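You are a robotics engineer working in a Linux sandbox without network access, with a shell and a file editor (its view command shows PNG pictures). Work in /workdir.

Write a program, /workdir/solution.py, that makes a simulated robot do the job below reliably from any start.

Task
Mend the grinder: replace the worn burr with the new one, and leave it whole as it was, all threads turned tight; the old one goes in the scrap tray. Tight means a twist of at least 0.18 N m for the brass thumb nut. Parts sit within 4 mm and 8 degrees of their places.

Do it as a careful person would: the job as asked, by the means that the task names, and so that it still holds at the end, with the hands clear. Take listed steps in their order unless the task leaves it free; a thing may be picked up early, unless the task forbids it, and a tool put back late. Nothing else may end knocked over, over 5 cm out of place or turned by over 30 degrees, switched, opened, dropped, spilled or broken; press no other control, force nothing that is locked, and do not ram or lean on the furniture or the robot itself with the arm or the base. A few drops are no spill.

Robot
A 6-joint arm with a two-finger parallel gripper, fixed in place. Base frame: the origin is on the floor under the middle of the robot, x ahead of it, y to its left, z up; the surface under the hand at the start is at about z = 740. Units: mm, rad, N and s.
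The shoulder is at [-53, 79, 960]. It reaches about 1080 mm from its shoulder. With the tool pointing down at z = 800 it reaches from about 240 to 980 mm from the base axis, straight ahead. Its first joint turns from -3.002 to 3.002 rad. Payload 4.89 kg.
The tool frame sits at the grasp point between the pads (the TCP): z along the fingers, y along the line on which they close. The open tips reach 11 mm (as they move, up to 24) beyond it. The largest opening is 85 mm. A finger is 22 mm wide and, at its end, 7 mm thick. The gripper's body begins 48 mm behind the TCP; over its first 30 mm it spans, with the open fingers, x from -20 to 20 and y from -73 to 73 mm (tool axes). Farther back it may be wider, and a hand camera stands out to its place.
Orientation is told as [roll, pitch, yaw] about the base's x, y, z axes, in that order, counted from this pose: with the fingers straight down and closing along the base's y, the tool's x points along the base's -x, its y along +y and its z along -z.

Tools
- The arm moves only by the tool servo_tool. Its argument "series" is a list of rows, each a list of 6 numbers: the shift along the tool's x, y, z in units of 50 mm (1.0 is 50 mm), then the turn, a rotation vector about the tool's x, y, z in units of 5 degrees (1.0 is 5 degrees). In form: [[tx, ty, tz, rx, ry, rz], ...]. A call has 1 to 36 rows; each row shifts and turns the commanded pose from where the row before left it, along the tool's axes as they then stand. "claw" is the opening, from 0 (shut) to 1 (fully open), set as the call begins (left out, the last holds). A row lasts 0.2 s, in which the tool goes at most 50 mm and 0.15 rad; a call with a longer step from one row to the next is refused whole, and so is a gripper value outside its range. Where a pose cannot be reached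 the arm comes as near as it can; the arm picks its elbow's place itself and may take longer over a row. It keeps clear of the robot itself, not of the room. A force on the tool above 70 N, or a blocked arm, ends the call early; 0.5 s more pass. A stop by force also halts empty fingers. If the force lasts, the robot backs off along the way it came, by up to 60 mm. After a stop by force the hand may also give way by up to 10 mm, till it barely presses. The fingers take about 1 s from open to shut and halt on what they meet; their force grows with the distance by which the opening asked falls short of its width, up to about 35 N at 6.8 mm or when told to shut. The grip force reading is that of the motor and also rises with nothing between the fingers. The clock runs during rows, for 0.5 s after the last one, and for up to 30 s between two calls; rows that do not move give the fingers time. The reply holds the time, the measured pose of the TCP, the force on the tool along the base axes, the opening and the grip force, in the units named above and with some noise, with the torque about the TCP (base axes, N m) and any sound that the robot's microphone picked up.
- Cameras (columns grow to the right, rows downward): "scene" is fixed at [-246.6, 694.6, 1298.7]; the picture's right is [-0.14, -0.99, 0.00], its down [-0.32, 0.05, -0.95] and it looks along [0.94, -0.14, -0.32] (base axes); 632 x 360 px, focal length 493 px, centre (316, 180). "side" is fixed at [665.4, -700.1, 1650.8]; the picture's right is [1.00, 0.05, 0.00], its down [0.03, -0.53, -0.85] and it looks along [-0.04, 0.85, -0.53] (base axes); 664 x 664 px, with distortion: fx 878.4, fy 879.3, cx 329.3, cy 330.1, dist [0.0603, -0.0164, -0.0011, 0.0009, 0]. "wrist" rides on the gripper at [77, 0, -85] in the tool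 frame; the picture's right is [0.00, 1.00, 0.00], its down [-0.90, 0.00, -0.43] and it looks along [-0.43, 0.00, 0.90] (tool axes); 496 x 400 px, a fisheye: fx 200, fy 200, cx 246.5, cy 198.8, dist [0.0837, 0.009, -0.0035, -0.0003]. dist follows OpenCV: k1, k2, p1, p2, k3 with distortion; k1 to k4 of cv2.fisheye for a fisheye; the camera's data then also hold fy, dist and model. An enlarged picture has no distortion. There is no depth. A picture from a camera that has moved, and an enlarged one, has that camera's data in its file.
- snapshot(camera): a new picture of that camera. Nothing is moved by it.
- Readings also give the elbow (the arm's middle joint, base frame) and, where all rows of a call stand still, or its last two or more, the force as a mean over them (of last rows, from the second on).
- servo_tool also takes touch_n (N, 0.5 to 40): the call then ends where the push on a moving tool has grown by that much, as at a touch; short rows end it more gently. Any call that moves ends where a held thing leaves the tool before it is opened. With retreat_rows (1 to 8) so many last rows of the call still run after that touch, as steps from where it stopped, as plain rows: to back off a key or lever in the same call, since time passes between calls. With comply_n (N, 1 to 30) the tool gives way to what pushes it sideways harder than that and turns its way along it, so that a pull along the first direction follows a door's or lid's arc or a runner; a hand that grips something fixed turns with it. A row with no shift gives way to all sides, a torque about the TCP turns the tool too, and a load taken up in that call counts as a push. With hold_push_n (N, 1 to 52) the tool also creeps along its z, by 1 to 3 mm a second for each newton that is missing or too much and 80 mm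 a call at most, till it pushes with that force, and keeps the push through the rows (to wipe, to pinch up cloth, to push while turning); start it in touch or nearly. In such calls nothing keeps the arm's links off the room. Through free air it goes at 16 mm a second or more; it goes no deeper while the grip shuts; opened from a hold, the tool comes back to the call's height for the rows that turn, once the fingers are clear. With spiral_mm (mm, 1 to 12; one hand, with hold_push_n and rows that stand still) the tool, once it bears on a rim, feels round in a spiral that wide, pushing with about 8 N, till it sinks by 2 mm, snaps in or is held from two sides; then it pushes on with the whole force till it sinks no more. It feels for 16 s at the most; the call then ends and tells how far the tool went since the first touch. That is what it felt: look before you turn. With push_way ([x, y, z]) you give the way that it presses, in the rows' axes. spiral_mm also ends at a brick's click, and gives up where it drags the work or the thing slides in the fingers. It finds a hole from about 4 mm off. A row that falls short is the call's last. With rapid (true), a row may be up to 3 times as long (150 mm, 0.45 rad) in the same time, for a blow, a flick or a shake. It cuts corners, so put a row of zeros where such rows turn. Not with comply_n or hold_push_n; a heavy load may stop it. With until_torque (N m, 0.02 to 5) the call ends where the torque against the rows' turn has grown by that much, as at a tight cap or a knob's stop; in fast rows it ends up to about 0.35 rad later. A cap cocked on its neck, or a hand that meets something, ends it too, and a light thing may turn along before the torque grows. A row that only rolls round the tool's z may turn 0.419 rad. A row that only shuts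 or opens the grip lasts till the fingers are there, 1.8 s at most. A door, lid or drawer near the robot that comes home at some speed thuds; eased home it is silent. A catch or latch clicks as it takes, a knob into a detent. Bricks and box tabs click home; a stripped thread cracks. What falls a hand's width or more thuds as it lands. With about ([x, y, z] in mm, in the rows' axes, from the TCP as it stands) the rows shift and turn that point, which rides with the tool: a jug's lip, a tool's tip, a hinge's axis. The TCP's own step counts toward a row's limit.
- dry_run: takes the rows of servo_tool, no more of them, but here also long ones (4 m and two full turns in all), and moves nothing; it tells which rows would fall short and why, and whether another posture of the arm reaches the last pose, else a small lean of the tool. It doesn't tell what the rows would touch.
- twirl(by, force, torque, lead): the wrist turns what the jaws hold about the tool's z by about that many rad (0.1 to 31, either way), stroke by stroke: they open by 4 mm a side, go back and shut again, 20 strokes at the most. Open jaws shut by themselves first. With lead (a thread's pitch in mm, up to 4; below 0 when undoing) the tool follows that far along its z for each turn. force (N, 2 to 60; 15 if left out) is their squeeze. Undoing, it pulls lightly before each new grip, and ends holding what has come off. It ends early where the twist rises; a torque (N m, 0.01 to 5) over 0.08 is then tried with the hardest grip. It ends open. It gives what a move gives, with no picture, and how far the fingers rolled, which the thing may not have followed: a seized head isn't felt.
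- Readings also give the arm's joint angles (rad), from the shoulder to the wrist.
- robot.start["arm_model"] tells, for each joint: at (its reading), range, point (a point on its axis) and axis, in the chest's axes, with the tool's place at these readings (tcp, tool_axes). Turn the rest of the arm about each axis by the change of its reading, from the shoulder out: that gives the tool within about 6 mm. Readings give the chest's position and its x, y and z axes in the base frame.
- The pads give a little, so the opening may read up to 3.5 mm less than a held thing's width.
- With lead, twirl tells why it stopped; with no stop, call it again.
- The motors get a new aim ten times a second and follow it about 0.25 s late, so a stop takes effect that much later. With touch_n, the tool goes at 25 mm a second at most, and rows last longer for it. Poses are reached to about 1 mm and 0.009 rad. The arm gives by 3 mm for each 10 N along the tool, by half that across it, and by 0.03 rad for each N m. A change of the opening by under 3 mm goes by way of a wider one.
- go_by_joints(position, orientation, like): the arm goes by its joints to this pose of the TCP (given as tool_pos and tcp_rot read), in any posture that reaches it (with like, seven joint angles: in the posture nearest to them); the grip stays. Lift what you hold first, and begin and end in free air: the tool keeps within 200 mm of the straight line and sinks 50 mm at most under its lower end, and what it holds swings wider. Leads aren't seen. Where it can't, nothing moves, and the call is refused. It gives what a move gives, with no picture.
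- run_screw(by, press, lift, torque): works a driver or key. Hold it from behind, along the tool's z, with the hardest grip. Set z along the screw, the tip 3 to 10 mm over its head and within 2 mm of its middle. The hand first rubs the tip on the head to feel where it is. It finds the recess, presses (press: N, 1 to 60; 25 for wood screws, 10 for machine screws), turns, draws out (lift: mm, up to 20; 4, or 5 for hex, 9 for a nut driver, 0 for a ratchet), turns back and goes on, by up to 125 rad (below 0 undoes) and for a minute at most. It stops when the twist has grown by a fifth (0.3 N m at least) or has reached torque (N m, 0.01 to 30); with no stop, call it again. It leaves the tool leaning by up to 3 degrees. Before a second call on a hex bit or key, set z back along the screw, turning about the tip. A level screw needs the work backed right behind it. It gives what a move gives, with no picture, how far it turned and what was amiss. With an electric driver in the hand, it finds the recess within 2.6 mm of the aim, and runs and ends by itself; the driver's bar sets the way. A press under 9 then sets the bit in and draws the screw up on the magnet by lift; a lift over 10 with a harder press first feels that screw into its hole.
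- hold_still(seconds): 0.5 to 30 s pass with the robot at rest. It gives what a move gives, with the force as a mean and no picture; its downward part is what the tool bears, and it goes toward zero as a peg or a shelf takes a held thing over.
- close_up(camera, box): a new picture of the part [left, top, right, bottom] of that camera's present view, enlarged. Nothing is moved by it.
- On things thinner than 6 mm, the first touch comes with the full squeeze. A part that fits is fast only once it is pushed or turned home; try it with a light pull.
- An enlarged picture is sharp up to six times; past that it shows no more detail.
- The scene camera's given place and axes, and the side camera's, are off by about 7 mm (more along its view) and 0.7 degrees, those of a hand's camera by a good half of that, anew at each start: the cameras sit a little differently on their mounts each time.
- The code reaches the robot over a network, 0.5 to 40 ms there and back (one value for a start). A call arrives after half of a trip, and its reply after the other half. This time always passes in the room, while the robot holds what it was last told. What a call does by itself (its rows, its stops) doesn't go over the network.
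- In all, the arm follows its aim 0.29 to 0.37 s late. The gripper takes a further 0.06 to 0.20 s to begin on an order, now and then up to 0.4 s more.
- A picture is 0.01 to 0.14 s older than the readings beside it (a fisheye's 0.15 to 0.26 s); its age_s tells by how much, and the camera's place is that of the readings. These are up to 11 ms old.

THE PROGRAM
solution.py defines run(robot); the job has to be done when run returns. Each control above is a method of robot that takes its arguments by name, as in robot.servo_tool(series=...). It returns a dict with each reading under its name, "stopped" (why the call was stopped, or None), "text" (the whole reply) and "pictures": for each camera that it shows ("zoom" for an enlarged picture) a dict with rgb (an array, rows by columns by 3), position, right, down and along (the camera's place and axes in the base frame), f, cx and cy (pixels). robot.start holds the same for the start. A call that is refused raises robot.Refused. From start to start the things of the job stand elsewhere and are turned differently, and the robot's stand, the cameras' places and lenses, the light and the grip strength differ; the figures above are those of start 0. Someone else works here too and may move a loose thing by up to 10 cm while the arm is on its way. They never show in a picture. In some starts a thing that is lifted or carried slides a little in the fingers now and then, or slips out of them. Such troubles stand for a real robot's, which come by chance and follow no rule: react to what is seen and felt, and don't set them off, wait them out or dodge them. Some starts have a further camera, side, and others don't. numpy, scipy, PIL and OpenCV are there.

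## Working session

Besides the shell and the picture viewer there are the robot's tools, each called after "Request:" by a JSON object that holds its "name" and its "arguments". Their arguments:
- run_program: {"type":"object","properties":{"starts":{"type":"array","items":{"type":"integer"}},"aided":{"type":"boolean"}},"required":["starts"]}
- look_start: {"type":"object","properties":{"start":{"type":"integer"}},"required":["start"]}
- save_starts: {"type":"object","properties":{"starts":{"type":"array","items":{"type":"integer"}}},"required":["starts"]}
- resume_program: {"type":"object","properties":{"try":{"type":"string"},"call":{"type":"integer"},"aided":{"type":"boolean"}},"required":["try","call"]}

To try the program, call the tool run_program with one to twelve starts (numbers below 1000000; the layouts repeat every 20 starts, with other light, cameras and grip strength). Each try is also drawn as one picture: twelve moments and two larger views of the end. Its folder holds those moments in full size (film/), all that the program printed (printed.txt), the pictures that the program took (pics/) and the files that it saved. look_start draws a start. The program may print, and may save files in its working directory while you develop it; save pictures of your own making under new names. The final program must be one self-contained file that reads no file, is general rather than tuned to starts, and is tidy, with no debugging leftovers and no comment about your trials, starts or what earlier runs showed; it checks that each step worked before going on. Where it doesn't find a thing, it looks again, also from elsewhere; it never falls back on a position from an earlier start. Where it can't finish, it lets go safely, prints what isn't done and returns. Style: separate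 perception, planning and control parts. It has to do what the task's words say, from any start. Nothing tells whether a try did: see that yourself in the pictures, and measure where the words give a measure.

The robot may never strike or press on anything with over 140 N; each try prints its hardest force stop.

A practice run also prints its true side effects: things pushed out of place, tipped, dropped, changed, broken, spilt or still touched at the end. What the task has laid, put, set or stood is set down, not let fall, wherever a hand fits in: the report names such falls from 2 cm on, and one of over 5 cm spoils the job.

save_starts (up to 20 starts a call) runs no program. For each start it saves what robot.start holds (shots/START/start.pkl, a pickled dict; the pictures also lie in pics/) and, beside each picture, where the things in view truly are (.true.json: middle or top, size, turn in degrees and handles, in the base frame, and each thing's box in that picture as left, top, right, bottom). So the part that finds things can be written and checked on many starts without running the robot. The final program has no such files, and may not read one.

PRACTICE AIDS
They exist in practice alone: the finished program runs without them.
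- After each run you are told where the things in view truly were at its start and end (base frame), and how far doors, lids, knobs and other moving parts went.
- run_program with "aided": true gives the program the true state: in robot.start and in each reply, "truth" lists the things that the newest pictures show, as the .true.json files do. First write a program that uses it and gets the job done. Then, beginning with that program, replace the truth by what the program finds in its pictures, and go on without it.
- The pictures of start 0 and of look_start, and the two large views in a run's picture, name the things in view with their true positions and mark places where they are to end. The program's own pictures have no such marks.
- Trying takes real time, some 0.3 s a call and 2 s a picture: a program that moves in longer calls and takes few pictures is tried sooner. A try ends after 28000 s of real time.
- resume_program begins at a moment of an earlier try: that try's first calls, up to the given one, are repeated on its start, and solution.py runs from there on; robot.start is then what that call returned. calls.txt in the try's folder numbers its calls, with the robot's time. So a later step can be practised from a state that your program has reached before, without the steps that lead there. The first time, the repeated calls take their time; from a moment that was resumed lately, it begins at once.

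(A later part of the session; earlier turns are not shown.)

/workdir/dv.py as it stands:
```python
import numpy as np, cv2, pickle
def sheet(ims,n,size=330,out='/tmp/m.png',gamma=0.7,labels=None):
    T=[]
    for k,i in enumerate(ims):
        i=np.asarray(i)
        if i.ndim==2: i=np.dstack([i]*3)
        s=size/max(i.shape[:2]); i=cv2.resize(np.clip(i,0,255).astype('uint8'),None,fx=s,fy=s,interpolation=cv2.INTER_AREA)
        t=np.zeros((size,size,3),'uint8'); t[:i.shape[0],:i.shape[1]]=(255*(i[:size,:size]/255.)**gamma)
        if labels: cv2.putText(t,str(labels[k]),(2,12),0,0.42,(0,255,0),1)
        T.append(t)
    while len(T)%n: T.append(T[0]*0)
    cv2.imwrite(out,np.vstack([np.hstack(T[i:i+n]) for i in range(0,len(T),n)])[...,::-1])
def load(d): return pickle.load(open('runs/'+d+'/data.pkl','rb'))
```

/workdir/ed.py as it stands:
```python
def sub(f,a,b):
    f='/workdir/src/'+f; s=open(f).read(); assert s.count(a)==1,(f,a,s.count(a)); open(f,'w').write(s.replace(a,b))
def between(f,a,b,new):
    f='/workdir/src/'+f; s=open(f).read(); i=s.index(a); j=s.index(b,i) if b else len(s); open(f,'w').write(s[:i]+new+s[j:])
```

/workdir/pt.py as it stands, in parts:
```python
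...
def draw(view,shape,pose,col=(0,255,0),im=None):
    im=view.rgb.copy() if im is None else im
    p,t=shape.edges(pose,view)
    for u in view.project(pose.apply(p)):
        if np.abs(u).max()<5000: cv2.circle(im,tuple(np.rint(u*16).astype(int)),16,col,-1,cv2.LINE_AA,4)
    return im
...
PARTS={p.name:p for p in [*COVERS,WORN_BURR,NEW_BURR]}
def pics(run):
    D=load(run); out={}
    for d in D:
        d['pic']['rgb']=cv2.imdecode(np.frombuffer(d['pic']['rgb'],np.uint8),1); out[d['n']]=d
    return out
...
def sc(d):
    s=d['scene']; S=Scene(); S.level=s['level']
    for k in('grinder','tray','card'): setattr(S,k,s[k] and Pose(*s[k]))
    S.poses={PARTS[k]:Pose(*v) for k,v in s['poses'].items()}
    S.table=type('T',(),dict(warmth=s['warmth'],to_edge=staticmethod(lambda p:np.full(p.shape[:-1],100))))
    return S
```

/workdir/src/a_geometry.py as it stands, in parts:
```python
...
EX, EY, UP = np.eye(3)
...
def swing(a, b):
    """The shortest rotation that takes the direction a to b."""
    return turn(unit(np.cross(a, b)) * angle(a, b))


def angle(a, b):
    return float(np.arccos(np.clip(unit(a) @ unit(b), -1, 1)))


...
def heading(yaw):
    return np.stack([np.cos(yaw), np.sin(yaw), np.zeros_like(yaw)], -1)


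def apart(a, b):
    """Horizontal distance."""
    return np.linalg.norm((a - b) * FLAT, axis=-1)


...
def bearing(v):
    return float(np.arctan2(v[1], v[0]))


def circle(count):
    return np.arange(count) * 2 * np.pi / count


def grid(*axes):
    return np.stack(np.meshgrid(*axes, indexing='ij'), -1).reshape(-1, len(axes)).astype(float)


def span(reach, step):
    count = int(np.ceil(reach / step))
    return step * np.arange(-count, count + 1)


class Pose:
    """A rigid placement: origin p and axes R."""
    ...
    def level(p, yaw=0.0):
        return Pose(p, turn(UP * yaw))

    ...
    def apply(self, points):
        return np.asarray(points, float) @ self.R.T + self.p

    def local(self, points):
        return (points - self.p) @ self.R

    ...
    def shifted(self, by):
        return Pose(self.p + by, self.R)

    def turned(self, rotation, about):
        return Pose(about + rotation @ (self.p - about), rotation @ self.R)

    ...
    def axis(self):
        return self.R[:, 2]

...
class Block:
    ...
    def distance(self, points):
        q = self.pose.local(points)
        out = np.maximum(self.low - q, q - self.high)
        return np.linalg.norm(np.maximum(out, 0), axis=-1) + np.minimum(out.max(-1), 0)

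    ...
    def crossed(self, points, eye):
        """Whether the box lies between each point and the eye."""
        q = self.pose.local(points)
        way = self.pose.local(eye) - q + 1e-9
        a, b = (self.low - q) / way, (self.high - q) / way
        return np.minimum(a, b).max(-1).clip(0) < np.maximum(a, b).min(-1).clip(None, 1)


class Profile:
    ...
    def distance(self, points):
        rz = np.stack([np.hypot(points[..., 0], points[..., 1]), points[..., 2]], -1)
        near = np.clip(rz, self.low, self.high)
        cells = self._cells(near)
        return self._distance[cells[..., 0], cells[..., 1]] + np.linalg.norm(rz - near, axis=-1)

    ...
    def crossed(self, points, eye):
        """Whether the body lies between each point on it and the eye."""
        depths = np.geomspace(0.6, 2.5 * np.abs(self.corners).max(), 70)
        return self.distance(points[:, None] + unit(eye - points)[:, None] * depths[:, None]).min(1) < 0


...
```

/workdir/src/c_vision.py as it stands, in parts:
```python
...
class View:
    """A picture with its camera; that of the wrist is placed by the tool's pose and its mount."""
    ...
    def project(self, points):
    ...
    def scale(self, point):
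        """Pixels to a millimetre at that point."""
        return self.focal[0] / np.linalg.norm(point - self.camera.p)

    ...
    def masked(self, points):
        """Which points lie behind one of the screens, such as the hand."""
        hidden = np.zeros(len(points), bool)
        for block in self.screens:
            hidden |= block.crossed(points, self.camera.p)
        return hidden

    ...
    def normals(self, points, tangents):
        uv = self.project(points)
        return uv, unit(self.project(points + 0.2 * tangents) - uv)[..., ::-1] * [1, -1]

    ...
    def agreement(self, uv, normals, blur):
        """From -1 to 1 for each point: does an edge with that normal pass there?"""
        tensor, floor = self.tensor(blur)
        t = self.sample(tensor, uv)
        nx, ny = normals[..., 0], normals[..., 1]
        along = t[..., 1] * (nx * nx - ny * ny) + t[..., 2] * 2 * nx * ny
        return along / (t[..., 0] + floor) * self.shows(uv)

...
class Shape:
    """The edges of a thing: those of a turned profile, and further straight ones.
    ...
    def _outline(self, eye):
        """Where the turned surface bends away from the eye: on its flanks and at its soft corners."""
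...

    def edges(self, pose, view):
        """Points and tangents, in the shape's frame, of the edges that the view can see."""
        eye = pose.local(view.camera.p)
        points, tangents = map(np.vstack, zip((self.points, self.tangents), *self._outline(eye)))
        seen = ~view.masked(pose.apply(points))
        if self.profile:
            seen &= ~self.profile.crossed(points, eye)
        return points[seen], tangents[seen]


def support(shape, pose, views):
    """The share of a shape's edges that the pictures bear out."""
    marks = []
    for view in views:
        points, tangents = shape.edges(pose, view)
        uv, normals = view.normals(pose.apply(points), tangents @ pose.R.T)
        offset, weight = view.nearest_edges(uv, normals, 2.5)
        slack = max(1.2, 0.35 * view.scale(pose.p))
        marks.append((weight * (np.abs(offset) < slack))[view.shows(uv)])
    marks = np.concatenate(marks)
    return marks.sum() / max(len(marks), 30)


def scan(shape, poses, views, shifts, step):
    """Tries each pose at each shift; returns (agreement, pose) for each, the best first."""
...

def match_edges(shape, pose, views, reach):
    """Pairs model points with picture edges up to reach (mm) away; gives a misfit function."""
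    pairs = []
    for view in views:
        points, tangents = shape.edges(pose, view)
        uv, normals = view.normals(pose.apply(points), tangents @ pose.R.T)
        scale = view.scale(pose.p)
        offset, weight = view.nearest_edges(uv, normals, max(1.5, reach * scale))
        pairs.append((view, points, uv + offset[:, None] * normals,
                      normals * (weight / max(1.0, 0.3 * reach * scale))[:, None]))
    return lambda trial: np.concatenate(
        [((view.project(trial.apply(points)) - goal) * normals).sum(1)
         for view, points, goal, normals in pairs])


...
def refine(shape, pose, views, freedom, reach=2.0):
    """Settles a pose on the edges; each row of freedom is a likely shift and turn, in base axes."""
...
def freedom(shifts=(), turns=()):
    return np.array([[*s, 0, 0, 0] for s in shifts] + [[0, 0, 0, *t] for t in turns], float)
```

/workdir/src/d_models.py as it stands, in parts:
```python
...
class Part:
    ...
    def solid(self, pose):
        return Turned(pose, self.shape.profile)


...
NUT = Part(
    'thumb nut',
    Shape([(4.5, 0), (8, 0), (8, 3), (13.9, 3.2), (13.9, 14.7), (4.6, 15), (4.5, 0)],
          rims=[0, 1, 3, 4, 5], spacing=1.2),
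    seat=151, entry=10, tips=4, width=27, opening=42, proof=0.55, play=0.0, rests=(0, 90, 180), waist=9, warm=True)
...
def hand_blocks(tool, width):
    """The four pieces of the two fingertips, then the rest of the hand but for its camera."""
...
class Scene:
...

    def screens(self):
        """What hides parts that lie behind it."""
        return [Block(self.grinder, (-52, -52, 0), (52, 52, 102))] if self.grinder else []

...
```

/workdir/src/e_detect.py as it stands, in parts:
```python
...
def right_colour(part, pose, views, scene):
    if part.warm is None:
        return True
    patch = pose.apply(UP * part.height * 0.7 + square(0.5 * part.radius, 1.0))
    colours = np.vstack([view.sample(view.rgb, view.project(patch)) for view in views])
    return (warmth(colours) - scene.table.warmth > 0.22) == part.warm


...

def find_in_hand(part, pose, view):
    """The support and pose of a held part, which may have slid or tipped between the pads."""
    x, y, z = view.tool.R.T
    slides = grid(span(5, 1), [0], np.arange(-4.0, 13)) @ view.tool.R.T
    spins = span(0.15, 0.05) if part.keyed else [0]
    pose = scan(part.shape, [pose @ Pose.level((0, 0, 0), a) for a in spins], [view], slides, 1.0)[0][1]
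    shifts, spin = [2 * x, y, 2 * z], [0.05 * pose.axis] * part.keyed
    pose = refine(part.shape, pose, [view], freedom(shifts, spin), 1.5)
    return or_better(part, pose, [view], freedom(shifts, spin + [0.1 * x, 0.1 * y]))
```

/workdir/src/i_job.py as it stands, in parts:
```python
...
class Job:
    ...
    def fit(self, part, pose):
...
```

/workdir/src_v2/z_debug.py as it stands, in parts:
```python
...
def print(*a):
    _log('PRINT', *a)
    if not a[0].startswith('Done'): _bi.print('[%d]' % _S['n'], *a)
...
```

```bash
cd /workdir && cat > samp.py <<'E'
from pt import *
def samples(pat='024_*'):
    for f in sorted(glob.glob('runs/%s/samples.pkl'%pat)):
        run=f.split('/')[1]; D=pics(run)
        for s in pickle.load(open(f,'rb')):
            def V(d):
                T=Pose(d['p'],d['R']); return View(d['pic'],T,Pose(*d['mount']),hand_blocks(T,d['w'])+sc(d).screens())
            far=[V(D[k]) for k in D if s['n0']<k<=s['n1'] and D[k]['tag']=='close_up']
            near=[V(D[k]) for k in D if s['n1']<k<=s['n2']]
            ks=[k for k in D if s['n0']<k<=s['n2']]
            S=sc(D[ks[-1]]); part=PARTS[s['part']]; S.poses.pop(part,None)
            yield run,part,S,far,near,np.array(s['truth']['centre'],float),s['truth']['tilt']
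E
python3 - <<'E'
from samp import *
ims=[];L=[]
for run,part,S,far,near,c,t in samples():
    print(run,part.name,len(far),len(near),S.grinder.local(c).round(),t)
    if run[-3:] in('104','110') and c[2]>800:
        ims+=[v.rgb for v in far+near]; L+=['%s %s'%(run,part.name)]*len(far+near)
sheet(ims,4,size=372,labels=L,gamma=0.8)
E
```

```text
024_start100 thumb nut 4 4 [-38. 217.  14.] 90
024_start100 auger 4 4 [-21.  20. 122.] 90
024_start101 auger 4 4 [ 25. -13. 129.] 128
024_start102 auger 4 4 [-100.  -79.   12.] 90
024_start102 worn burr 4 4 [ 14. -16. 133.] 17
024_start103 ring carrier 4 4 [-25. 121.  26.] 141
024_start103 thumb nut 4 4 [-87.   9.  13.] 90
024_start103 auger 4 4 [-24.  18. 126.] 29
024_start104 thumb nut 4 4 [-270.   60.   13.] 90
024_start104 auger 4 4 [ 28.   9. 123.] 54
024_start105 hopper 4 0 [ 127. -502. -698.] 68
024_start105 ring carrier 4 4 [-158.   46.   23.] 162
024_start106 thumb nut 4 4 [-145.  -36.    7.] 0
024_start106 auger 4 4 [ -4. -26. 122.] 107
024_start107 auger 4 4 [ 30.  22. 130.] 0
024_start108 thumb nut 4 4 [104.  60.   7.] 180
024_start108 auger 4 4 [  4. -29. 122.] 123
024_start109 thumb nut 4 4 [ 27.  13. 127.] 0
024_start110 thumb nut 4 4 [ 27.  14. 129.] 156
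024_start111 auger 4 4 [-39. -19. 131.] 0
```

View /tmp/m.png

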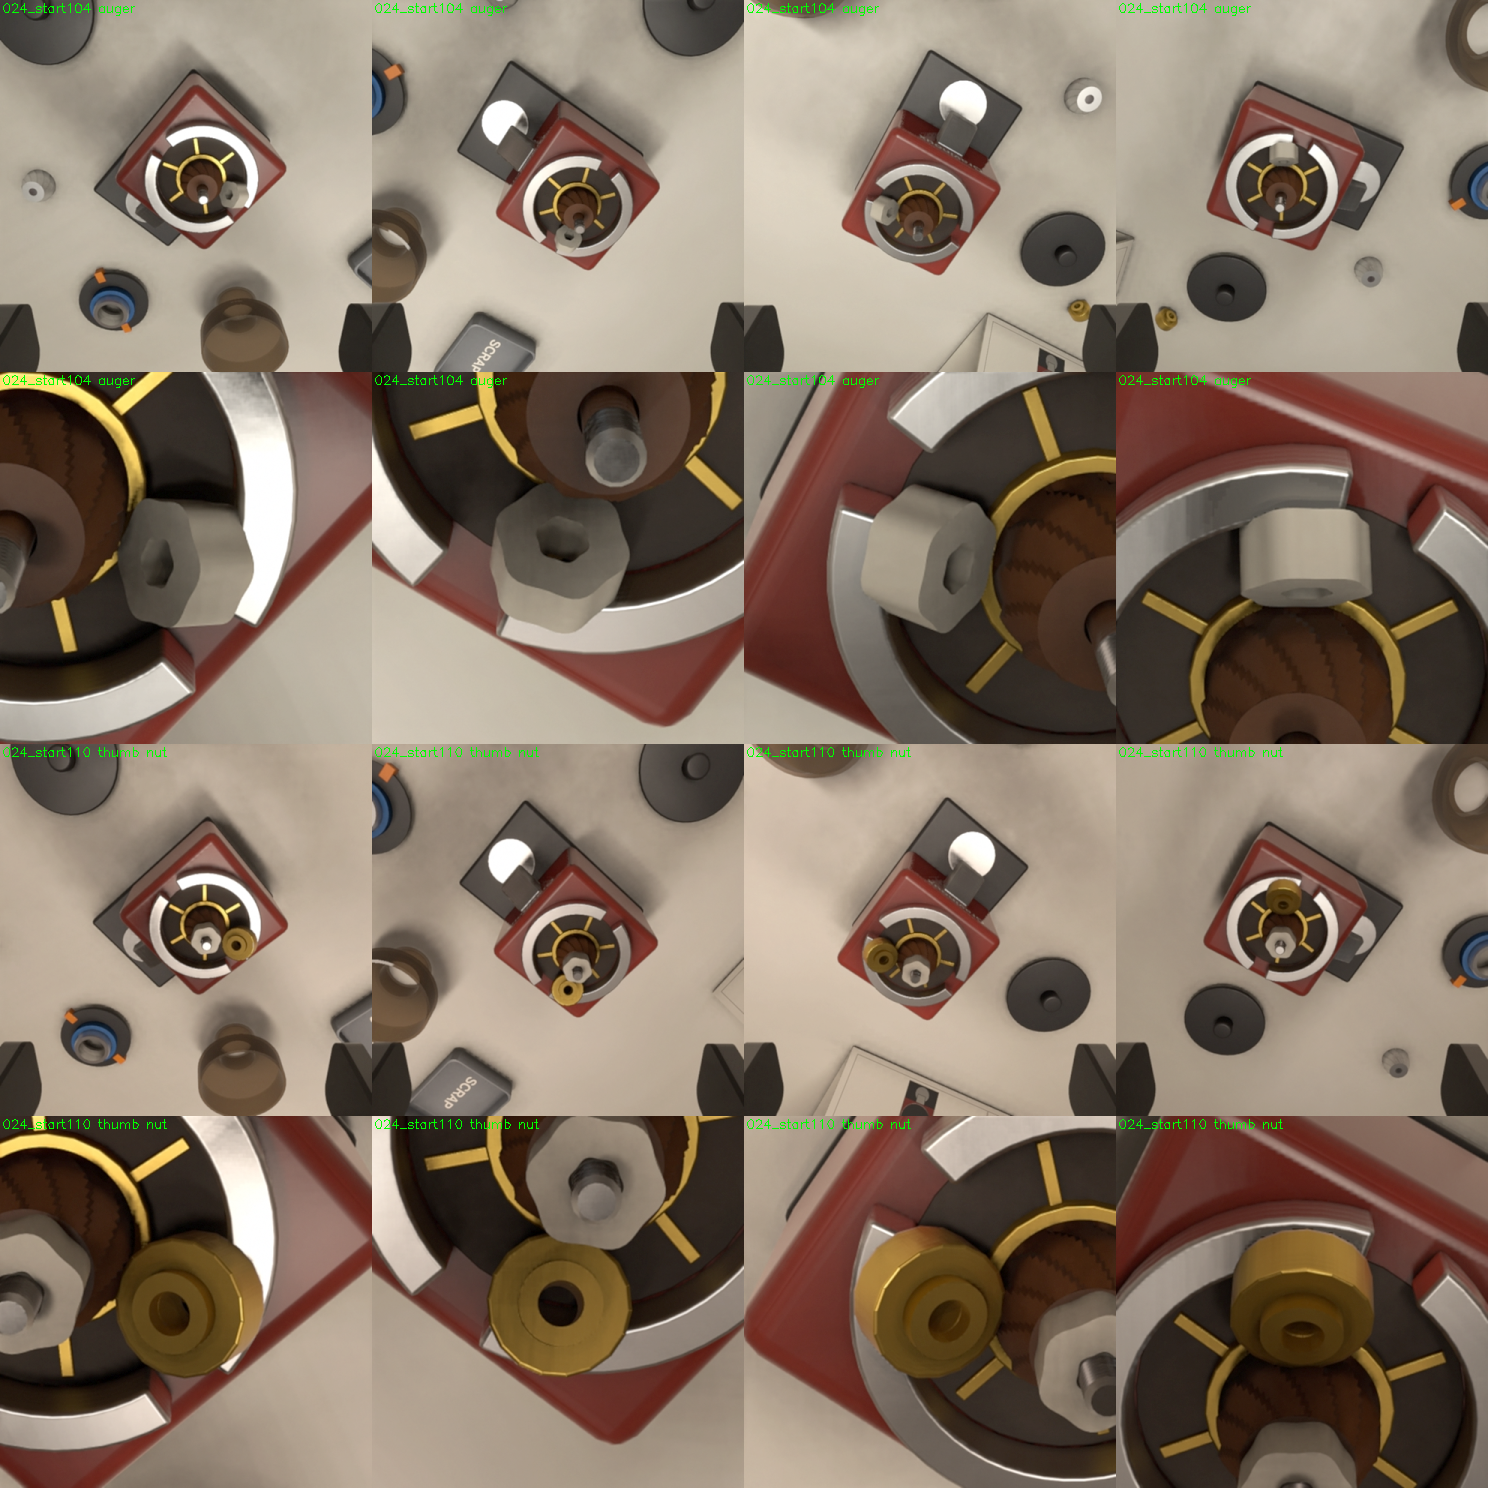

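```bash
cd /workdir && cp -r src src_v3 && python3 - <<'E'
from ed import *
sub('a_geometry.py','''def grid(*axes):''','''def sphere(count):
    """Directions spread evenly all round."""
    z = 1 - (2 * np.arange(count) + 1) / count
    return heading(2.4 * np.arange(count)) * np.sqrt(1 - z * z)[:, None] + np.outer(z, UP)


def grid(*axes):''')
between('c_vision.py','    def edges(self, pose, view):','def support(','''    def facing(self, eye):
        """Points and tangents of the edges that show from the eye, all in the shape's frame."""
        points, tangents = map(np.vstack, zip((self.points, self.tangents), *self._outline(eye)))
        seen = ~self.profile.crossed(points, eye) if self.profile else slice(None)
        return points[seen], tangents[seen]

    def edges(self, pose, view):
        """The edges that face the view and are not behind its screens."""
        points, tangents = self.facing(pose.local(view.camera.p))
        seen = ~view.masked(pose.apply(points))
        return points[seen], tangents[seen]


''')
sub('c_vision.py','''def match_edges(''','''def sweep(shape, poses, views, middle, reach, step, allowed):
    """A scan in three dimensions, fast enough for very many poses.

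    The poses lie round the middle, and are shifted by up to reach along each axis, to wherever
    allowed(points) lets that middle go. The pictures' edges are cast into a lattice once, sorted
    by their direction, so that trying a pose at all shifts takes only a few sums.
    """
    axes = [span(each + np.linalg.norm(np.ptp(shape.points, axis=0)) / 2 + 2 * step, step) for each in reach]
    shifts, strides = grid(*axes), [len(axes[1]) * len(axes[2]), len(axes[2]), 1]
    cells = np.flatnonzero((np.abs(shifts) <= reach).all(1))
    cells = cells[allowed(middle + shifts[cells])]
    casts = []
    for view in views:
        uv, blur = view.project(middle + shifts), 0.5 * step * view.scale(middle)
        casts.append([(50 * view.agreement(uv, normal, blur)).astype(np.int16) for normal in heading(circle(16)[:8])])
    results = []
    for pose in poses:
        total, count = np.zeros(cells[-1] + 1 - cells[0], np.int16), 0
        for view, cast in zip(views, casts):
            points, tangents = shape.facing(pose.local(view.camera.p))
            some = np.linspace(0, len(points) - 1, 60).astype(int)
            points, tangents = pose.apply(points[some]), tangents[some] @ pose.R.T
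            ways = np.rint(np.arctan2(*view.normals(points, tangents)[1].T[::-1]) * 8 / np.pi).astype(int) % 8
            for way, start in zip(ways, cells[0] + np.rint((points - middle) / step).astype(int) @ strides):
                total += cast[way][start:start + len(total)]
        total = total[cells - cells[0]]
        results.append((total.max() / (3000 * len(views)), pose.shifted(shifts[cells[total.argmax()]])))
    return sorted(results, key=lambda result: -result[0])


def match_edges(''')
E
cat > t15.py <<'E'
from samp import *
def run_sweep(part,S,views,middle,reach,step,n):
    outer=np.hypot(part.radius,part.height/2)+2
    def allowed(p):
        d=np.minimum(S.distance(p,part),p[:,2]-S.level); return (d>-5)&(d<outer)&(p[:,2]>S.level+3)
    poses=[]
    for a in sphere(n):
        R=swing(UP,a); poses.append(Pose(middle-a*part.height/2,R))
    return sweep(part.shape,poses,views,middle,np.array(reach),step,allowed)
if __name__=='__main__':
  for run,part,S,far,near,c,t in samples():
    middle=S.grinder.apply((0,-20,85))
    if apart(c,middle)>150: continue
    t0=time.time()
    step=2.0 if part.radius<30 else 4
    res=run_sweep(part,S,far,middle,(115+part.radius,115+part.radius,85+part.radius),step,100)
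    ds=[np.linalg.norm(part.middle(p)-c) for q,p in res]
    k=next((i for i,d in enumerate(ds) if d<6),None)
    f=next((i for i,d in enumerate(ds) if d>10),None)
    print(run[-3:],part.name,S.grinder.local(c).round(),t,'rank',k,k is not None and '%.2f tilt %.0f'%(res[k][0],np.degrees(res[k][1].tilt)),'false %.2f'%res[f][0],S.grinder.local(part.middle(res[f][1])).round(),'%.0fs'%(time.time()-t0),flush=True)
E
timeout 570 python3 t15.py
```

```text
100 auger [-21.  20. 122.] 90 rank 27 0.50 tilt 94 false 0.72 [-104.  -63.   19.] 67s
101 auger [ 25. -13. 129.] 128 rank 0 0.54 tilt 46 false 0.50 [  1.   1. 133.] 68s
102 auger [-100.  -79.   12.] 90 rank 24 0.40 tilt 70 false 0.47 [ -0.  -0. 139.] 56s
102 worn burr [ 14. -16. 133.] 17 rank 0 0.68 tilt 22 false 0.56 [132.  19.  13.] 84s
103 ring carrier [-25. 121.  26.] 141 rank 27 0.47 tilt 46 false 0.71 [  3.  -0. 113.] 26s
103 thumb nut [-87.   9.  13.] 90 rank None False false 0.60 [-112.   34.   19.] 66s
103 auger [-24.  18. 126.] 29 rank 7 0.61 tilt 38 false 0.67 [-115.   31.   23.] 60s
104 auger [ 28.   9. 123.] 54 rank 0 0.50 tilt 57 false 0.49 [  0.  -0. 137.] 58s
106 thumb nut [-145.  -36.    7.] 0 rank 0 0.83 tilt 8 false 0.52 [-115.  -18.   21.] 64s
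```

```bash
cd /workdir && python3 - <<'E'
from ed import *
between('c_vision.py','def sweep(','def match_edges(','''def sweep(shape, poses, views, middle, reach, step, room):
    """A scan in three dimensions, fast enough for very many poses of a turned shape.

    The poses lie round the middle, and are shifted by up to reach along each axis. The pictures'
    edges are cast into a lattice once, sorted by their direction, so that trying a pose at all
    shifts takes only a few sums. A pose loses marks where room(points) is below zero.
    """
    size = np.linalg.norm(poses[0].apply(shape.profile.points()) - middle, axis=1).max()
    axes = [span(each + 1.2 * size + step, step) for each in reach]
    shifts, strides = grid(*axes), [len(axes[1]) * len(axes[2]), len(axes[2]), 1]
    cells = np.flatnonzero((np.abs(shifts) <= reach).all(1))
    clash = (100 * np.clip(room(middle + shifts) + step, -3, 0)).astype(np.int16)
    casts = []
    for view in views:
        uv, blur = view.project(middle + shifts), 0.5 * step * view.scale(middle)
        casts.append([(50 * view.agreement(uv, normal, blur)).astype(np.int16) for normal in heading(circle(16)[:8])])

    def some(points):
        return points[np.linspace(0, len(points) - 1, 60).astype(int)]

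    results, skin = [], some(shape.profile.points(step))
    for pose in poses:
        terms = [(clash, point) for point in pose.apply(skin)]
        for view, cast in zip(views, casts):
            points, tangents = map(some, shape.facing(pose.local(view.camera.p)))
            normals = view.normals(pose.apply(points), tangents @ pose.R.T)[1]
            terms += [(cast[round(bearing(normal) * 8 / np.pi) % 8], point)
                      for normal, point in zip(normals, pose.apply(points))]
        total = np.zeros(cells[-1] + 1 - cells[0], np.int16)
        for lattice, point in terms:
            start = cells[0] + np.rint((point - middle) / step).astype(int) @ strides
            total += lattice[start:start + len(total)]
        total = total[cells - cells[0]]
        results.append((total.max(), pose.shifted(shifts[cells[total.argmax()]])))
    return sorted(results, key=lambda result: -result[0])


''')
sub('d_models.py','''    def screens(self):''','''    def room(self, points, but=None):
        """From each point to the table or the nearest thing on it."""
        return np.minimum(self.distance(points, but), points[..., 2] - self.level)

    def screens(self):''')
sub('e_detect.py','''def find_in_hand(''','''def find_anyhow(part, views, scene, middle, reach):
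    """The support and pose of a part that lies in any attitude, within reach of the middle along each axis."""
    step = max(2.0, part.radius / 11)
    poses = [Pose(middle - axis * part.height / 2, swing(UP, axis)) for axis in sphere(200)]
    tried, fits = [], [(0.0, None)]
    for _, pose in sweep(part.shape, poses, views, middle, reach, step, partial(scene.room, but=part)):
        if len(tried) < 8 and all(np.linalg.norm(part.middle(pose) - part.middle(other)) > 3 * step
                                  or angle(pose.axis, other.axis) > 0.45 for other in tried):
            tried.append(pose)
            pose = fit_freely(part, pose, views, 1.5 * step)
            if scene.room(part.solid(pose).points(5), part).min() > -4 and right_colour(part, pose, views, scene):
                fits.append((support(part.shape, pose, views), pose))
    return max(fits, key=lambda fit: fit[0])


def fit_freely(part, pose, views, reach):
    """Fits a part that may be shifted, tipped and turned."""
    tips = [0.2 * pose.R[:, 0], 0.2 * pose.R[:, 1]]
    pose = refine(part.shape, pose, views, freedom(3 * np.eye(3), tips), reach)
    if part.keyed:
        spins = [pose @ Pose.level((0, 0, 0), spin) for spin in np.arange(0, part.period, 0.13)]
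        pose = scan(part.shape, spins, views, np.zeros((1, 3)), reach / 3)[0][1]
    return refine(part.shape, pose, views, freedom(3 * np.eye(3), tips + [0.1 * pose.axis] * part.keyed), reach / 2)


def find_in_hand(''')
E
cat > t15.py <<'E'
from samp import *
import samp,pt
G=pt.__dict__
mode=sys.argv[1]; log=[]
_s=G['support']
def sp(shape,pose,views):
    q=_s(shape,pose,views); log.append((q,pose)); return q
G['support']=sp
for run,part,S,far,near,c,t in samples(sys.argv[2]):
    if c[2]<700: continue
    big=part.radius>30
    if mode=='far':
        if not far or c[2]<820: continue
        views,middle,reach=far,S.grinder.apply((0,0,175 if big else 140)),np.array((70,70,65 if big else 32))
    else:
        views,middle,reach=near,c+(5,-4,3),np.full(3,14+0.4*part.radius)
    t0=time.time(); log.clear()
    q,p=find_anyhow(part,views,S,middle,reach)
    oth=[(round(a,2),int(np.linalg.norm(part.middle(b)-c)),int(np.degrees(b.tilt))) for a,b in sorted(log,key=lambda x:-x[0]) if p and (np.linalg.norm(part.middle(b)-part.middle(p))>3 or angle(b.axis,p.axis)>0.2)][:2]
    print(run[:3],run[9:],part.name,len(views),S.grinder.local(c).round(),t,'| q %.2f'%q,p and 'err %s tilt %.0f'%((part.middle(p)-c).round(1),np.degrees(p.tilt)),[tuple(map(float,o)) for o in oth],'%.0fs'%(time.time()-t0),flush=True)
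E
(timeout 570 python3 t15.py far '024*' > /tmp/far.txt 2>&1 &) ; timeout 560 python3 t15.py near '02[34]*' > /tmp/near.txt 2>&1; cat /tmp/far.txt; echo; cat /tmp/near.txt
```

```text
024 100 auger 4 [-21.  20. 122.] 90 | q 0.67 err [ 0.5 -0.5 -2.1] tilt 90 [(0.57, 2.0, 97.0), (0.4, 53.0, 101.0)] 28s
024 101 auger 4 [ 25. -13. 129.] 128 | q 0.82 err [0.5 0.3 0.2] tilt 128 [(0.82, 0.0, 52.0), (0.82, 0.0, 52.0)] 40s
024 102 worn burr 4 [ 14. -16. 133.] 17 | q 0.68 err [ 0.2 -0.2 -1.2] tilt 16 [(0.43, 3.0, 26.0), (0.41, 4.0, 37.0)] 41s
024 103 auger 4 [-24.  18. 126.] 29 | q 0.85 err [ 0.  -0.2  0.2] tilt 29 [(0.85, 0.0, 150.0), (0.84, 0.0, 150.0)] 30s
024 104 auger 4 [ 28.   9. 123.] 54 | q 0.63 err [-0.2 -0.  -1.4] tilt 125 [(0.63, 1.0, 54.0), (0.37, 55.0, 109.0)] 25s
024 106 auger 4 [ -4. -26. 122.] 107 | q 0.73 err [ 0.5 -0.4 -0.4] tilt 74 [(0.73, 0.0, 106.0), (0.46, 1.0, 162.0)] 26s
024 107 auger 4 [ 30.  22. 130.] 0 | q 0.55 err [-0.   0.8  0.2] tilt 179 [(0.55, 0.0, 0.0), (0.54, 0.0, 0.0)] 33s
024 108 auger 4 [  4. -29. 122.] 123 | q 0.60 err [-0.1 -0.1 -0.9] tilt 58 [(0.58, 0.0, 120.0), (0.39, 58.0, 111.0)] 30s
024 109 thumb nut 4 [ 27.  13. 127.] 0 | q 0.74 err [0.2 0.3 0.3] tilt 1 [(0.56, 3.0, 178.0), (0.55, 3.0, 177.0)] 35s
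024 110 thumb nut 4 [ 27.  14. 129.] 156 | q 0.70 err [ 0.4 -0.4 -0.5] tilt 151 [(0.64, 3.0, 29.0), (0.63, 3.0, 29.0)] 31s
024 111 auger 4 [-39. -19. 131.] 0 | q 0.76 err [ 0.2  0.7 -0.4] tilt 178 [(0.75, 0.0, 1.0), (0.75, 0.0, 1.0)] 44s

023 0 worn burr 4 [88. 49. 13.] 180 | q 0.81 err [ 0.3  0.1 -0.3] tilt 180 [(0.46, 3.0, 155.0), (0.42, 11.0, 72.0)] 20s
023 0 new burr 4 [  9.  19. 133.] 16 | q 0.81 err [-0.1  0.3 -1. ] tilt 16 [(0.37, 16.0, 114.0), (0.32, 10.0, 62.0)] 20s
023 11 thumb nut 4 [ 37. -24. 131.] 180 | q 0.82 err [0.3 0.5 0.9] tilt 180 [(0.75, 2.0, 1.0), (0.75, 2.0, 1.0)] 17s
023 13 thumb nut 4 [197.  88.  13.] 90 | q 0.40 err [ 0.4  1.5 -5.2] tilt 29 [(0.38, 3.0, 46.0), (0.37, 2.0, 152.0)] 21s
023 13 auger 4 [-28.  -2. 121.] 90 | q 0.83 err [ 0.1  0.1 -0.2] tilt 90 [(0.83, 0.0, 90.0), (0.43, 2.0, 102.0)] 19s
023 14 thumb nut 4 [93. 17.  7.] 180 | q 0.78 err [-0.3 -0.1  1.5] tilt 180 [(0.71, 1.0, 1.0), (0.7, 1.0, 1.0)] 20s
023 14 auger 4 [ 29.  -2. 123.] 59 | q 0.62 err [0.  0.3 0.5] tilt 121 [(0.62, 0.0, 59.0), (0.39, 25.0, 96.0)] 18s
023 15 worn burr 4 [-20. -16. 130.] 123 | q 0.36 err [-0.4  0.9 -3.5] tilt 135 [(0.31, 4.0, 10.0), (0.3, 6.0, 153.0)] 17s
023 18 auger 4 [143.  33.   6.] 0 | q 0.89 err [-0.3 -0.2  0.3] tilt 180 [(0.87, 0.0, 0.0), (0.87, 0.0, 0.0)] 15s
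023 18 worn burr 4 [  3. -44. 136.] 0 | q 0.85 err [-0.1  0.3  0.4] tilt 0 [(0.4, 2.0, 12.0), (0.28, 2.0, 22.0)] 17s
023 2 worn burr 4 [ -2.  27. 130.] 128 | q 0.70 err [-0.1 -0.  -0.1] tilt 128 [(0.36, 20.0, 111.0), (0.36, 1.0, 152.0)] 16s
023 3 auger 4 [-34.  25. 130.] 0 | q 0.82 err [-0.4 -0.3 -0.1] tilt 180 [(0.81, 0.0, 0.0), (0.81, 0.0, 0.0)] 18s
023 4 auger 4 [ 15. 140.   5.] 0 | q 0.84 err [ 0.4 -0.5  1.5] tilt 179 [(0.82, 1.0, 0.0), (0.82, 1.0, 0.0)] 20s
023 4 worn burr 4 [ 83. -78.  16.] 90 | q 0.68 err [ 0.1 -0.2  1. ] tilt 90 [(0.37, 6.0, 22.0), (0.36, 5.0, 61.0)] 22s
023 4 new burr 4 [-23. -13. 128.] 125 | q 0.75 err [-0.1 -0.3  1.6] tilt 125 [(0.41, 4.0, 146.0), (0.37, 11.0, 172.0)] 18s
023 6 auger 4 [-26. -14. 124.] 58 | q 0.84 err [-0.3  0.3 -1.1] tilt 122 [(0.84, 1.0, 58.0), (0.84, 1.0, 58.0)] 15s
023 9 thumb nut 4 [ 44. -46. 117.] 0 | q 0.87 err [-0.4 -0.1  0.6] tilt 1 [(0.67, 3.0, 178.0), (0.67, 3.0, 178.0)] 16s
024 100 thumb nut 4 [-38. 217.  14.] 90 | q 0.74 err [ 0.3  0.8 -1. ] tilt 91 [(0.39, 10.0, 159.0), (0.39, 4.0, 22.0)] 32s
024 100 auger 4 [-21.  20. 122.] 90 | q 0.79 err [ 0.2 -0.3 -2.2] tilt 90 [(0.79, 2.0, 89.0), (0.41, 22.0, 104.0)] 21s
024 101 auger 4 [ 25. -13. 129.] 128 | q 0.90 err [ 0.4  0.2 -0.1] tilt 128 [(0.89, 0.0, 52.0), (0.46, 1.0, 167.0)] 16s
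024 102 auger 4 [-100.  -79.   12.] 90 | q 0.81 err [-0.3  0.4 -0.5] tilt 90 [(0.81, 0.0, 89.0), (0.37, 1.0, 46.0)] 15s
024 102 worn burr 4 [ 14. -16. 133.] 17 | q 0.83 err [ 0.2 -0.3 -0.9] tilt 17 [(0.34, 5.0, 37.0), (0.33, 5.0, 60.0)] 19s
024 103 ring carrier 4 [-25. 121.  26.] 141 | q 0.59 err [-0.4 -0.3  0.3] tilt 141 [(0.29, 13.0, 134.0), (0.25, 12.0, 140.0)] 39s
024 103 thumb nut 4 [-87.   9.  13.] 90 | q 0.70 err [-0.1  0.3 -0. ] tilt 91 [(0.54, 3.0, 89.0), (0.39, 5.0, 20.0)] 12s
024 103 auger 4 [-24.  18. 126.] 29 | q 0.89 err [-0.  -0.3  0.4] tilt 151 [(0.88, 0.0, 29.0), (0.88, 0.0, 29.0)] 12s
024 104 thumb nut 4 [-270.   60.   13.] 90 | q 0.72 err [ 0.4 -0.1  0.3] tilt 91 [(0.6, 3.0, 89.0), (0.42, 7.0, 6.0)] 11s
024 104 auger 4 [ 28.   9. 123.] 54 | q 0.85 err [-0.4 -0.1  0.2] tilt 54 [(0.85, 0.0, 126.0), (0.39, 3.0, 69.0)] 11s
024 105 ring carrier 4 [-158.   46.   23.] 162 | q 0.32 err [1.4 2.1 8.9] tilt 147 [] 30s
024 106 thumb nut 4 [-145.  -36.    7.] 0 | q 0.89 err [ 0.4 -0.1  1.1] tilt 0 [(0.71, 3.0, 179.0), (0.7, 3.0, 179.0)] 13s
```

```bash
cd /workdir && python3 - <<'E'
from samp import *
ims=[];L=[]
for run,part,S,far,near,c,t in samples('02[34]*'):
    key=(run[9:],part.name)
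    if key in [('13','thumb nut'),('15','worn burr'),('105','ring carrier')]:
        ims+=[v.rgb for v in near]; L+=['%s %s'%key]*len(near)
    if key in [('101','auger'),('103','auger')]:
        ims+=[v.rgb[100:400,100:400] for v in near[1:3]]; L+=['%s %s %d'%(*key,t)]*2
sheet(ims,4,size=330,labels=L,gamma=0.7)
E
```

```text
(no output)
```

View /tmp/m.png

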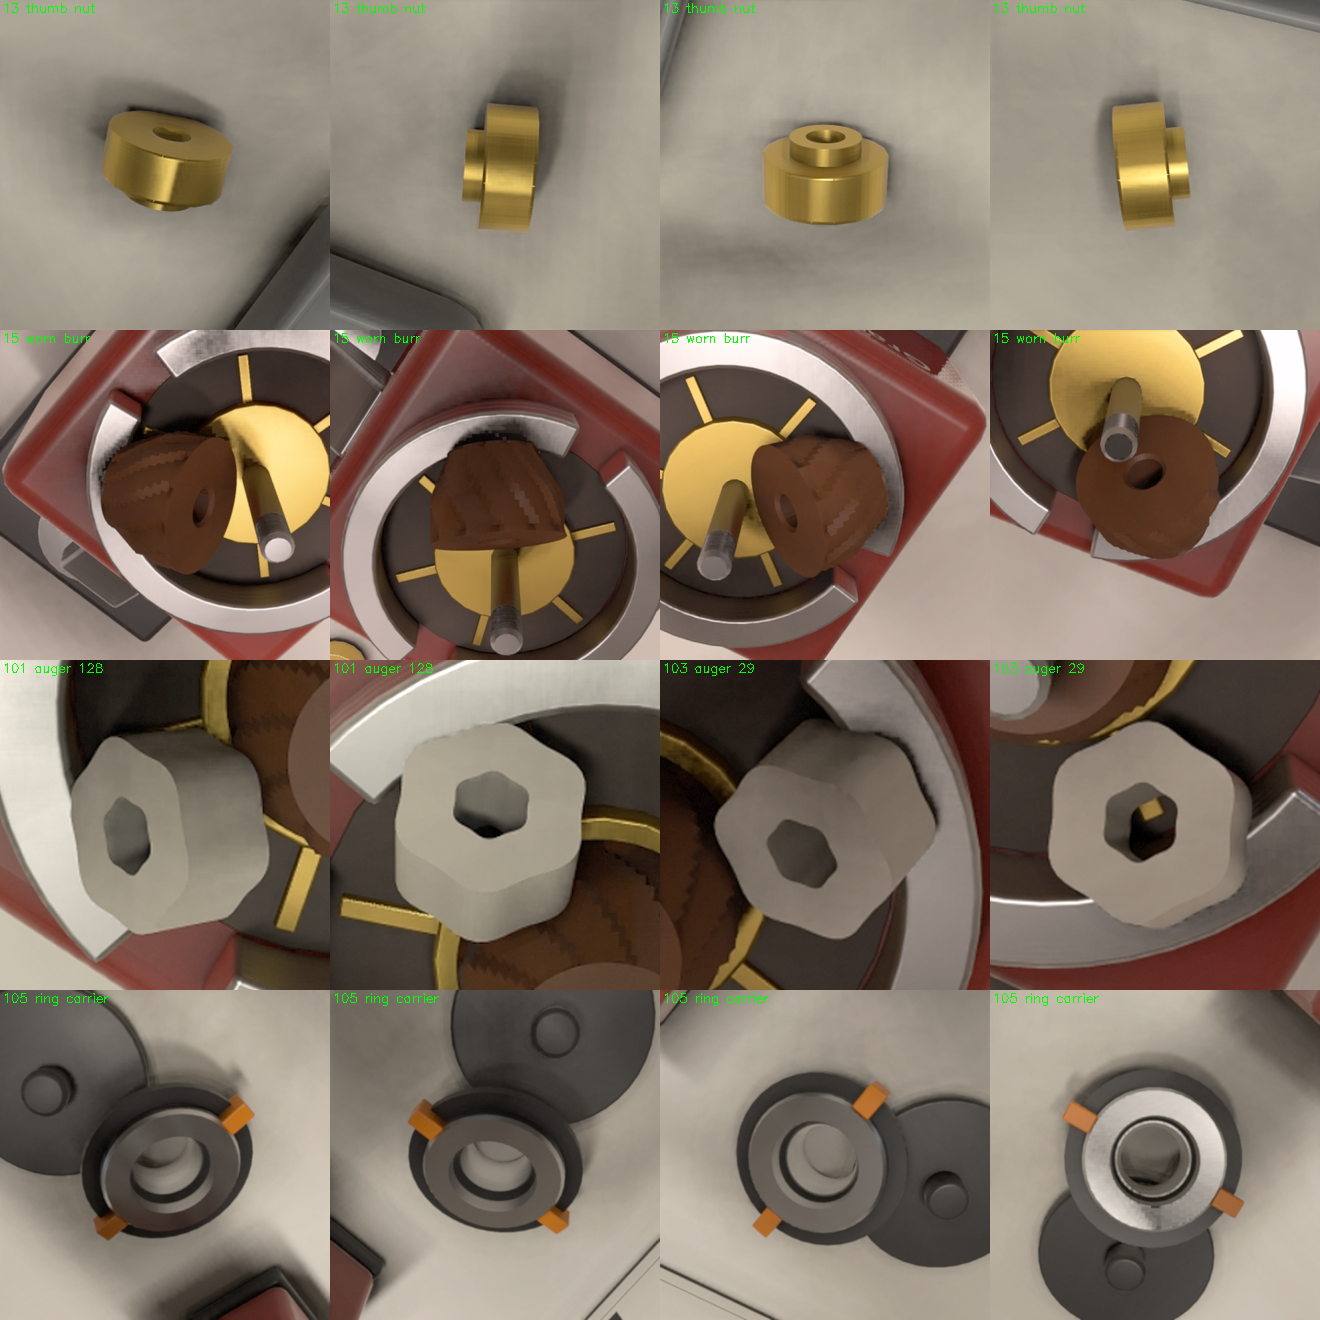

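```bash
cd /workdir && cat > t16.py <<'E'
from samp import *
ims=[]
for run,part,S,far,near,c,t in samples('02[34]*'):
    key=(run[9:],part.name)
    if key in [('13','thumb nut'),('15','worn burr'),('105','ring carrier')]:
        middle,reach=c+(5,-4,3),np.full(3,14+0.4*part.radius)
        print(key,'room at centre',S.room(c[None],part), 'level',S.level, [ (k.name) for k in S.poses])
        step=max(2.0,part.radius/11)
        poses=[Pose(middle-a*part.height/2,swing(UP,a)) for a in sphere(200)]
        for room in (partial(S.room,but=part),lambda p:p[:,2]-S.level):
          for q,pose in sweep(part.shape,poses,near,middle,reach,step,room)[:3]:
            p=fit_freely(part,pose,near,1.5*step)
            print('  ',q,np.degrees(pose.tilt).round(),'->',np.degrees(p.tilt).round(),(part.middle(p)-c).round(1),'%.2f'%support(part.shape,p,near),'room %.1f'%S.room(part.solid(p).points(5),part).min(),right_colour(part,p,near,S))
E
python3 t16.py
```

```text
('13', 'thumb nut') room at centre [12.94] level 740.064795301642 ['auger', 'worn burr', 'new burr', 'lid', 'hopper', 'ring carrier']
   6569 13.0 -> 18.0 [ 1.1  2.3 -7.2] 0.33 room -3.9 True
   6455 6.0 -> 9.0 [ 0.6  1.7 -7.1] 0.36 room -2.8 True
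   6453 10.0 -> 10.0 [ 1.6  2.1 -7.1] 0.32 room -2.9 True
   6569 13.0 -> 18.0 [ 1.1  2.3 -7.2] 0.33 room -3.9 True
   6455 6.0 -> 9.0 [ 0.6  1.7 -7.1] 0.36 room -2.8 True
   6453 10.0 -> 10.0 [ 1.6  2.1 -7.1] 0.32 room -2.9 True
('15', 'worn burr') room at centre [14.58] level 739.5314354775171 ['new burr', 'lid', 'hopper', 'ring carrier', 'thumb nut', 'auger']
   5349 138.0 -> 135.0 [-0.4  0.9 -3.5] 0.36 room -2.0 True
   5086 114.0 -> 123.0 [-0.   0.3 -0.6] 0.71 room 0.2 True
   4980 128.0 -> 123.0 [-0.   0.3 -0.6] 0.72 room 0.0 True
   5399 138.0 -> 135.0 [-0.4  0.9 -3.5] 0.36 room -2.0 True
   5264 167.0 -> 165.0 [  2.    3.9 -15.9] 0.32 room -8.1 True
   5086 114.0 -> 123.0 [-0.   0.3 -0.6] 0.71 room 0.2 True
('105', 'ring carrier') room at centre [12.54] level 739.7025597889044 ['thumb nut', 'auger', 'worn burr', 'new burr', 'lid', 'hopper']
   7912 170.0 -> 162.0 [-0.8  0.1 -0.9] 0.65 room -5.5 True
   7718 155.0 -> 162.0 [-0.8  0.1 -0.9] 0.65 room -5.5 True
   7571 146.0 -> 147.0 [1.4 2.1 8.9] 0.32 room -3.6 True
   8017 170.0 -> 162.0 [-0.8  0.1 -0.9] 0.65 room -5.5 True
   7783 155.0 -> 162.0 [-0.8  0.1 -0.9] 0.65 room -5.5 True
   7641 146.0 -> 150.0 [ 5.7 -1.9 -1.8] 0.34 room -5.3 True
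```

```bash
cd /workdir && cat > t16.py <<'E'
from samp import *
ims=[]
for run,part,S,far,near,c,t in samples('023_start13'):
    key=(run[9:],part.name)
    if key in [('13','thumb nut')]:
        middle,reach=c+(5,-4,3),np.full(3,14+0.4*part.radius)
        step=2.
        poses=[Pose(middle-a*part.height/2,swing(UP,a)) for a in sphere(200)]
        res=sweep(part.shape,poses,near,middle,reach,step,partial(S.room,but=part))
        for k,(q,pose) in enumerate(res):
            if abs(np.degrees(pose.tilt)-90)<15 and k<150:
                p=fit_freely(part,pose,near,1.5*step); s=support(part.shape,p,near)
                print('  ',k,q,np.degrees(pose.tilt).round(),'->',np.degrees(p.tilt).round(),(part.middle(p)-c).round(1),'%.2f'%s)
                if not ims: ims=[draw(v,part.shape,p) for v in near]
                if k>80: break
sheet([i[130:370,130:370] for i in ims],4,size=300)
E
python3 t16.py
```

```text
   27 5389 98.0 -> 91.0 [ 0.1  0.5 -0.4] 0.73
   32 5345 78.0 -> 91.0 [ 0.1  0.5 -0.4] 0.72
   52 4860 100.0 -> 91.0 [ 1.7  3.6 -0.8] 0.59
   58 4749 88.0 -> 91.0 [ 1.7  3.7 -0.7] 0.58
   64 4617 90.0 -> 91.0 [ 0.1  0.5 -0.4] 0.72
   81 4258 76.0 -> 82.0 [ 0.8  2.  -0.5] 0.49
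```

View /tmp/m.png

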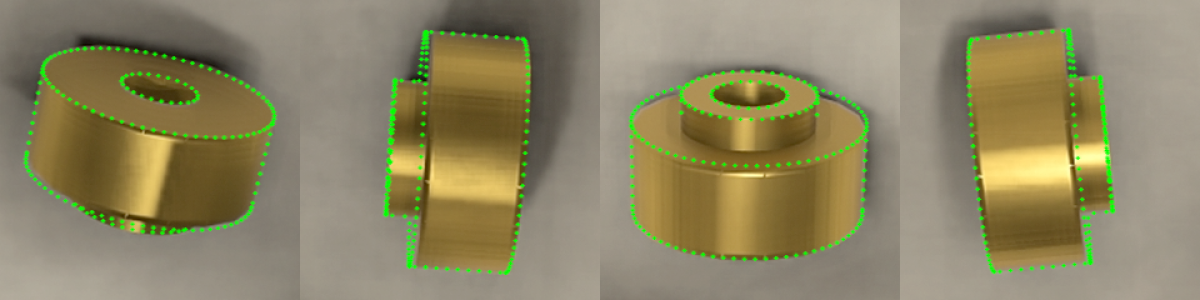

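```bash
cd /workdir && cat > t17.py <<'E'
# reference poses by brute force from truth
from samp import *
out={}
for run,part,S,far,near,c,t in samples('02[234]*'):
    if c[2]<700 or not near: continue
    best=(0,None); step=max(2.0,part.radius/11)
    T=np.radians(t)
    poses=[Pose(c-a*part.height/2,swing(UP,a+1e-6)) for a in (heading(circle(24 if np.sin(T)>.1 else 1))*np.sin(T)+UP*np.cos(T))]
    for _,pose in scan(part.shape,poses,near,np.zeros((1,3)),step)[:4]:
        p=fit_freely(part,pose,near,1.5*step); q=support(part.shape,p,near)
        if q>best[0]: best=q,p
    out[run,part.name]=(best[1].p,best[1].R)
    if part.radius>30 or best[0]<0.65: print(run,part.name,len(near),'%.2f'%best[0],t,np.degrees(best[1].tilt).round(),(part.middle(best[1])-c).round(1),'room %.1f'%S.room(part.solid(best[1]).points(5),part).min())
pickle.dump(out,open('/workdir/ref.pkl','wb'))
E
python3 t17.py
cat > t18.py <<'E'
from samp import *
ref=pickle.load(open('ref.pkl','rb')); data=[(Pose(*ref[run,p.name]),near) for run,p,S,far,near,c,t in samples('02[34]*') if p is NUT and (run,p.name) in ref]
def score(rb,zs,R,H):
    sh=Shape([(4.5,0),(rb,0),(rb,zs),(R,zs),(R,H-0.3),(4.6,H),(4.5,0)],rims=[0,1,3,4,5],spacing=1.2); qs=[]
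    for p,v in data:
        p=refine(sh,p,v,freedom(3*np.eye(3),[0.2*p.R[:,0],0.2*p.R[:,1]]),1.0); qs.append(support(sh,p,v))
    return np.array(qs)
for a in [(8,3.2,13.9,15),(8,4,13.9,15),(8,4.5,13.9,15),(7.6,4.2,13.9,15),(8,4.2,14.1,15),(8,4.2,13.9,15.3)]:
    q=score(*a); print(a,q.mean().round(3),q)
E
python3 t18.py
```

```text
022_start0 hopper 4 0.39 180 179.0 [-0.6  0.3  3.4] room 3.1
022_start0 ring carrier 4 0.49 172 172.0 [ 0.5 -0.2 -0.9] room -0.2
022_start11 ring carrier 4 0.69 43 44.0 [ 0.1 -0.1  0. ] room -3.2
022_start13 ring carrier 4 0.64 180 180.0 [-0.5 -0.3 -0.5] room -1.4
022_start14 ring carrier 4 0.68 156 155.0 [ 0.5  0.2 -0. ] room -0.1
022_start2 hopper 4 0.59 68 68.0 [-0.1  0.2 -0.2] room 1.5
022_start2 ring carrier 4 0.76 49 49.0 [0.1 0.5 0.1] room -1.8
022_start4 ring carrier 4 0.75 50 51.0 [-0.4  0.2  0.5] room -1.5
022_start6 ring carrier 4 0.69 35 35.0 [ 0.2  0.2 -0.7] room -2.0
022_start9 lid 4 0.97 0 0.0 [-0.2  0.2 -0.2] room -0.2
023_start14 auger 4 0.62 59 59.0 [0.  0.3 0.5] room -1.5
024_start103 ring carrier 4 0.59 141 141.0 [-0.4 -0.3  0.3] room -2.0
024_start105 ring carrier 4 0.65 162 162.0 [-0.8  0.1 -0.9] room -5.0
(8, 3.2, 13.9, 15) 0.787 [0.82 0.71 0.75 0.85 0.76 0.71 0.72 0.89 0.83 0.75 0.88]
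(8, 4, 13.9, 15) 0.843 [0.84 0.88 0.78 0.85 0.88 0.8  0.84 0.9  0.84 0.79 0.88]
(8, 4.5, 13.9, 15) 0.818 [0.86 0.8  0.8  0.85 0.82 0.72 0.77 0.89 0.85 0.77 0.85]
(7.6, 4.2, 13.9, 15) 0.8 [0.76 0.81 0.75 0.85 0.84 0.78 0.8  0.89 0.78 0.78 0.77]
(8, 4.2, 14.1, 15) 0.776 [0.8  0.8  0.75 0.81 0.83 0.76 0.78 0.77 0.79 0.66 0.79]
(8, 4.2, 13.9, 15.3) 0.845 [0.85 0.86 0.79 0.85 0.89 0.8  0.86 0.89 0.85 0.8  0.87]
```

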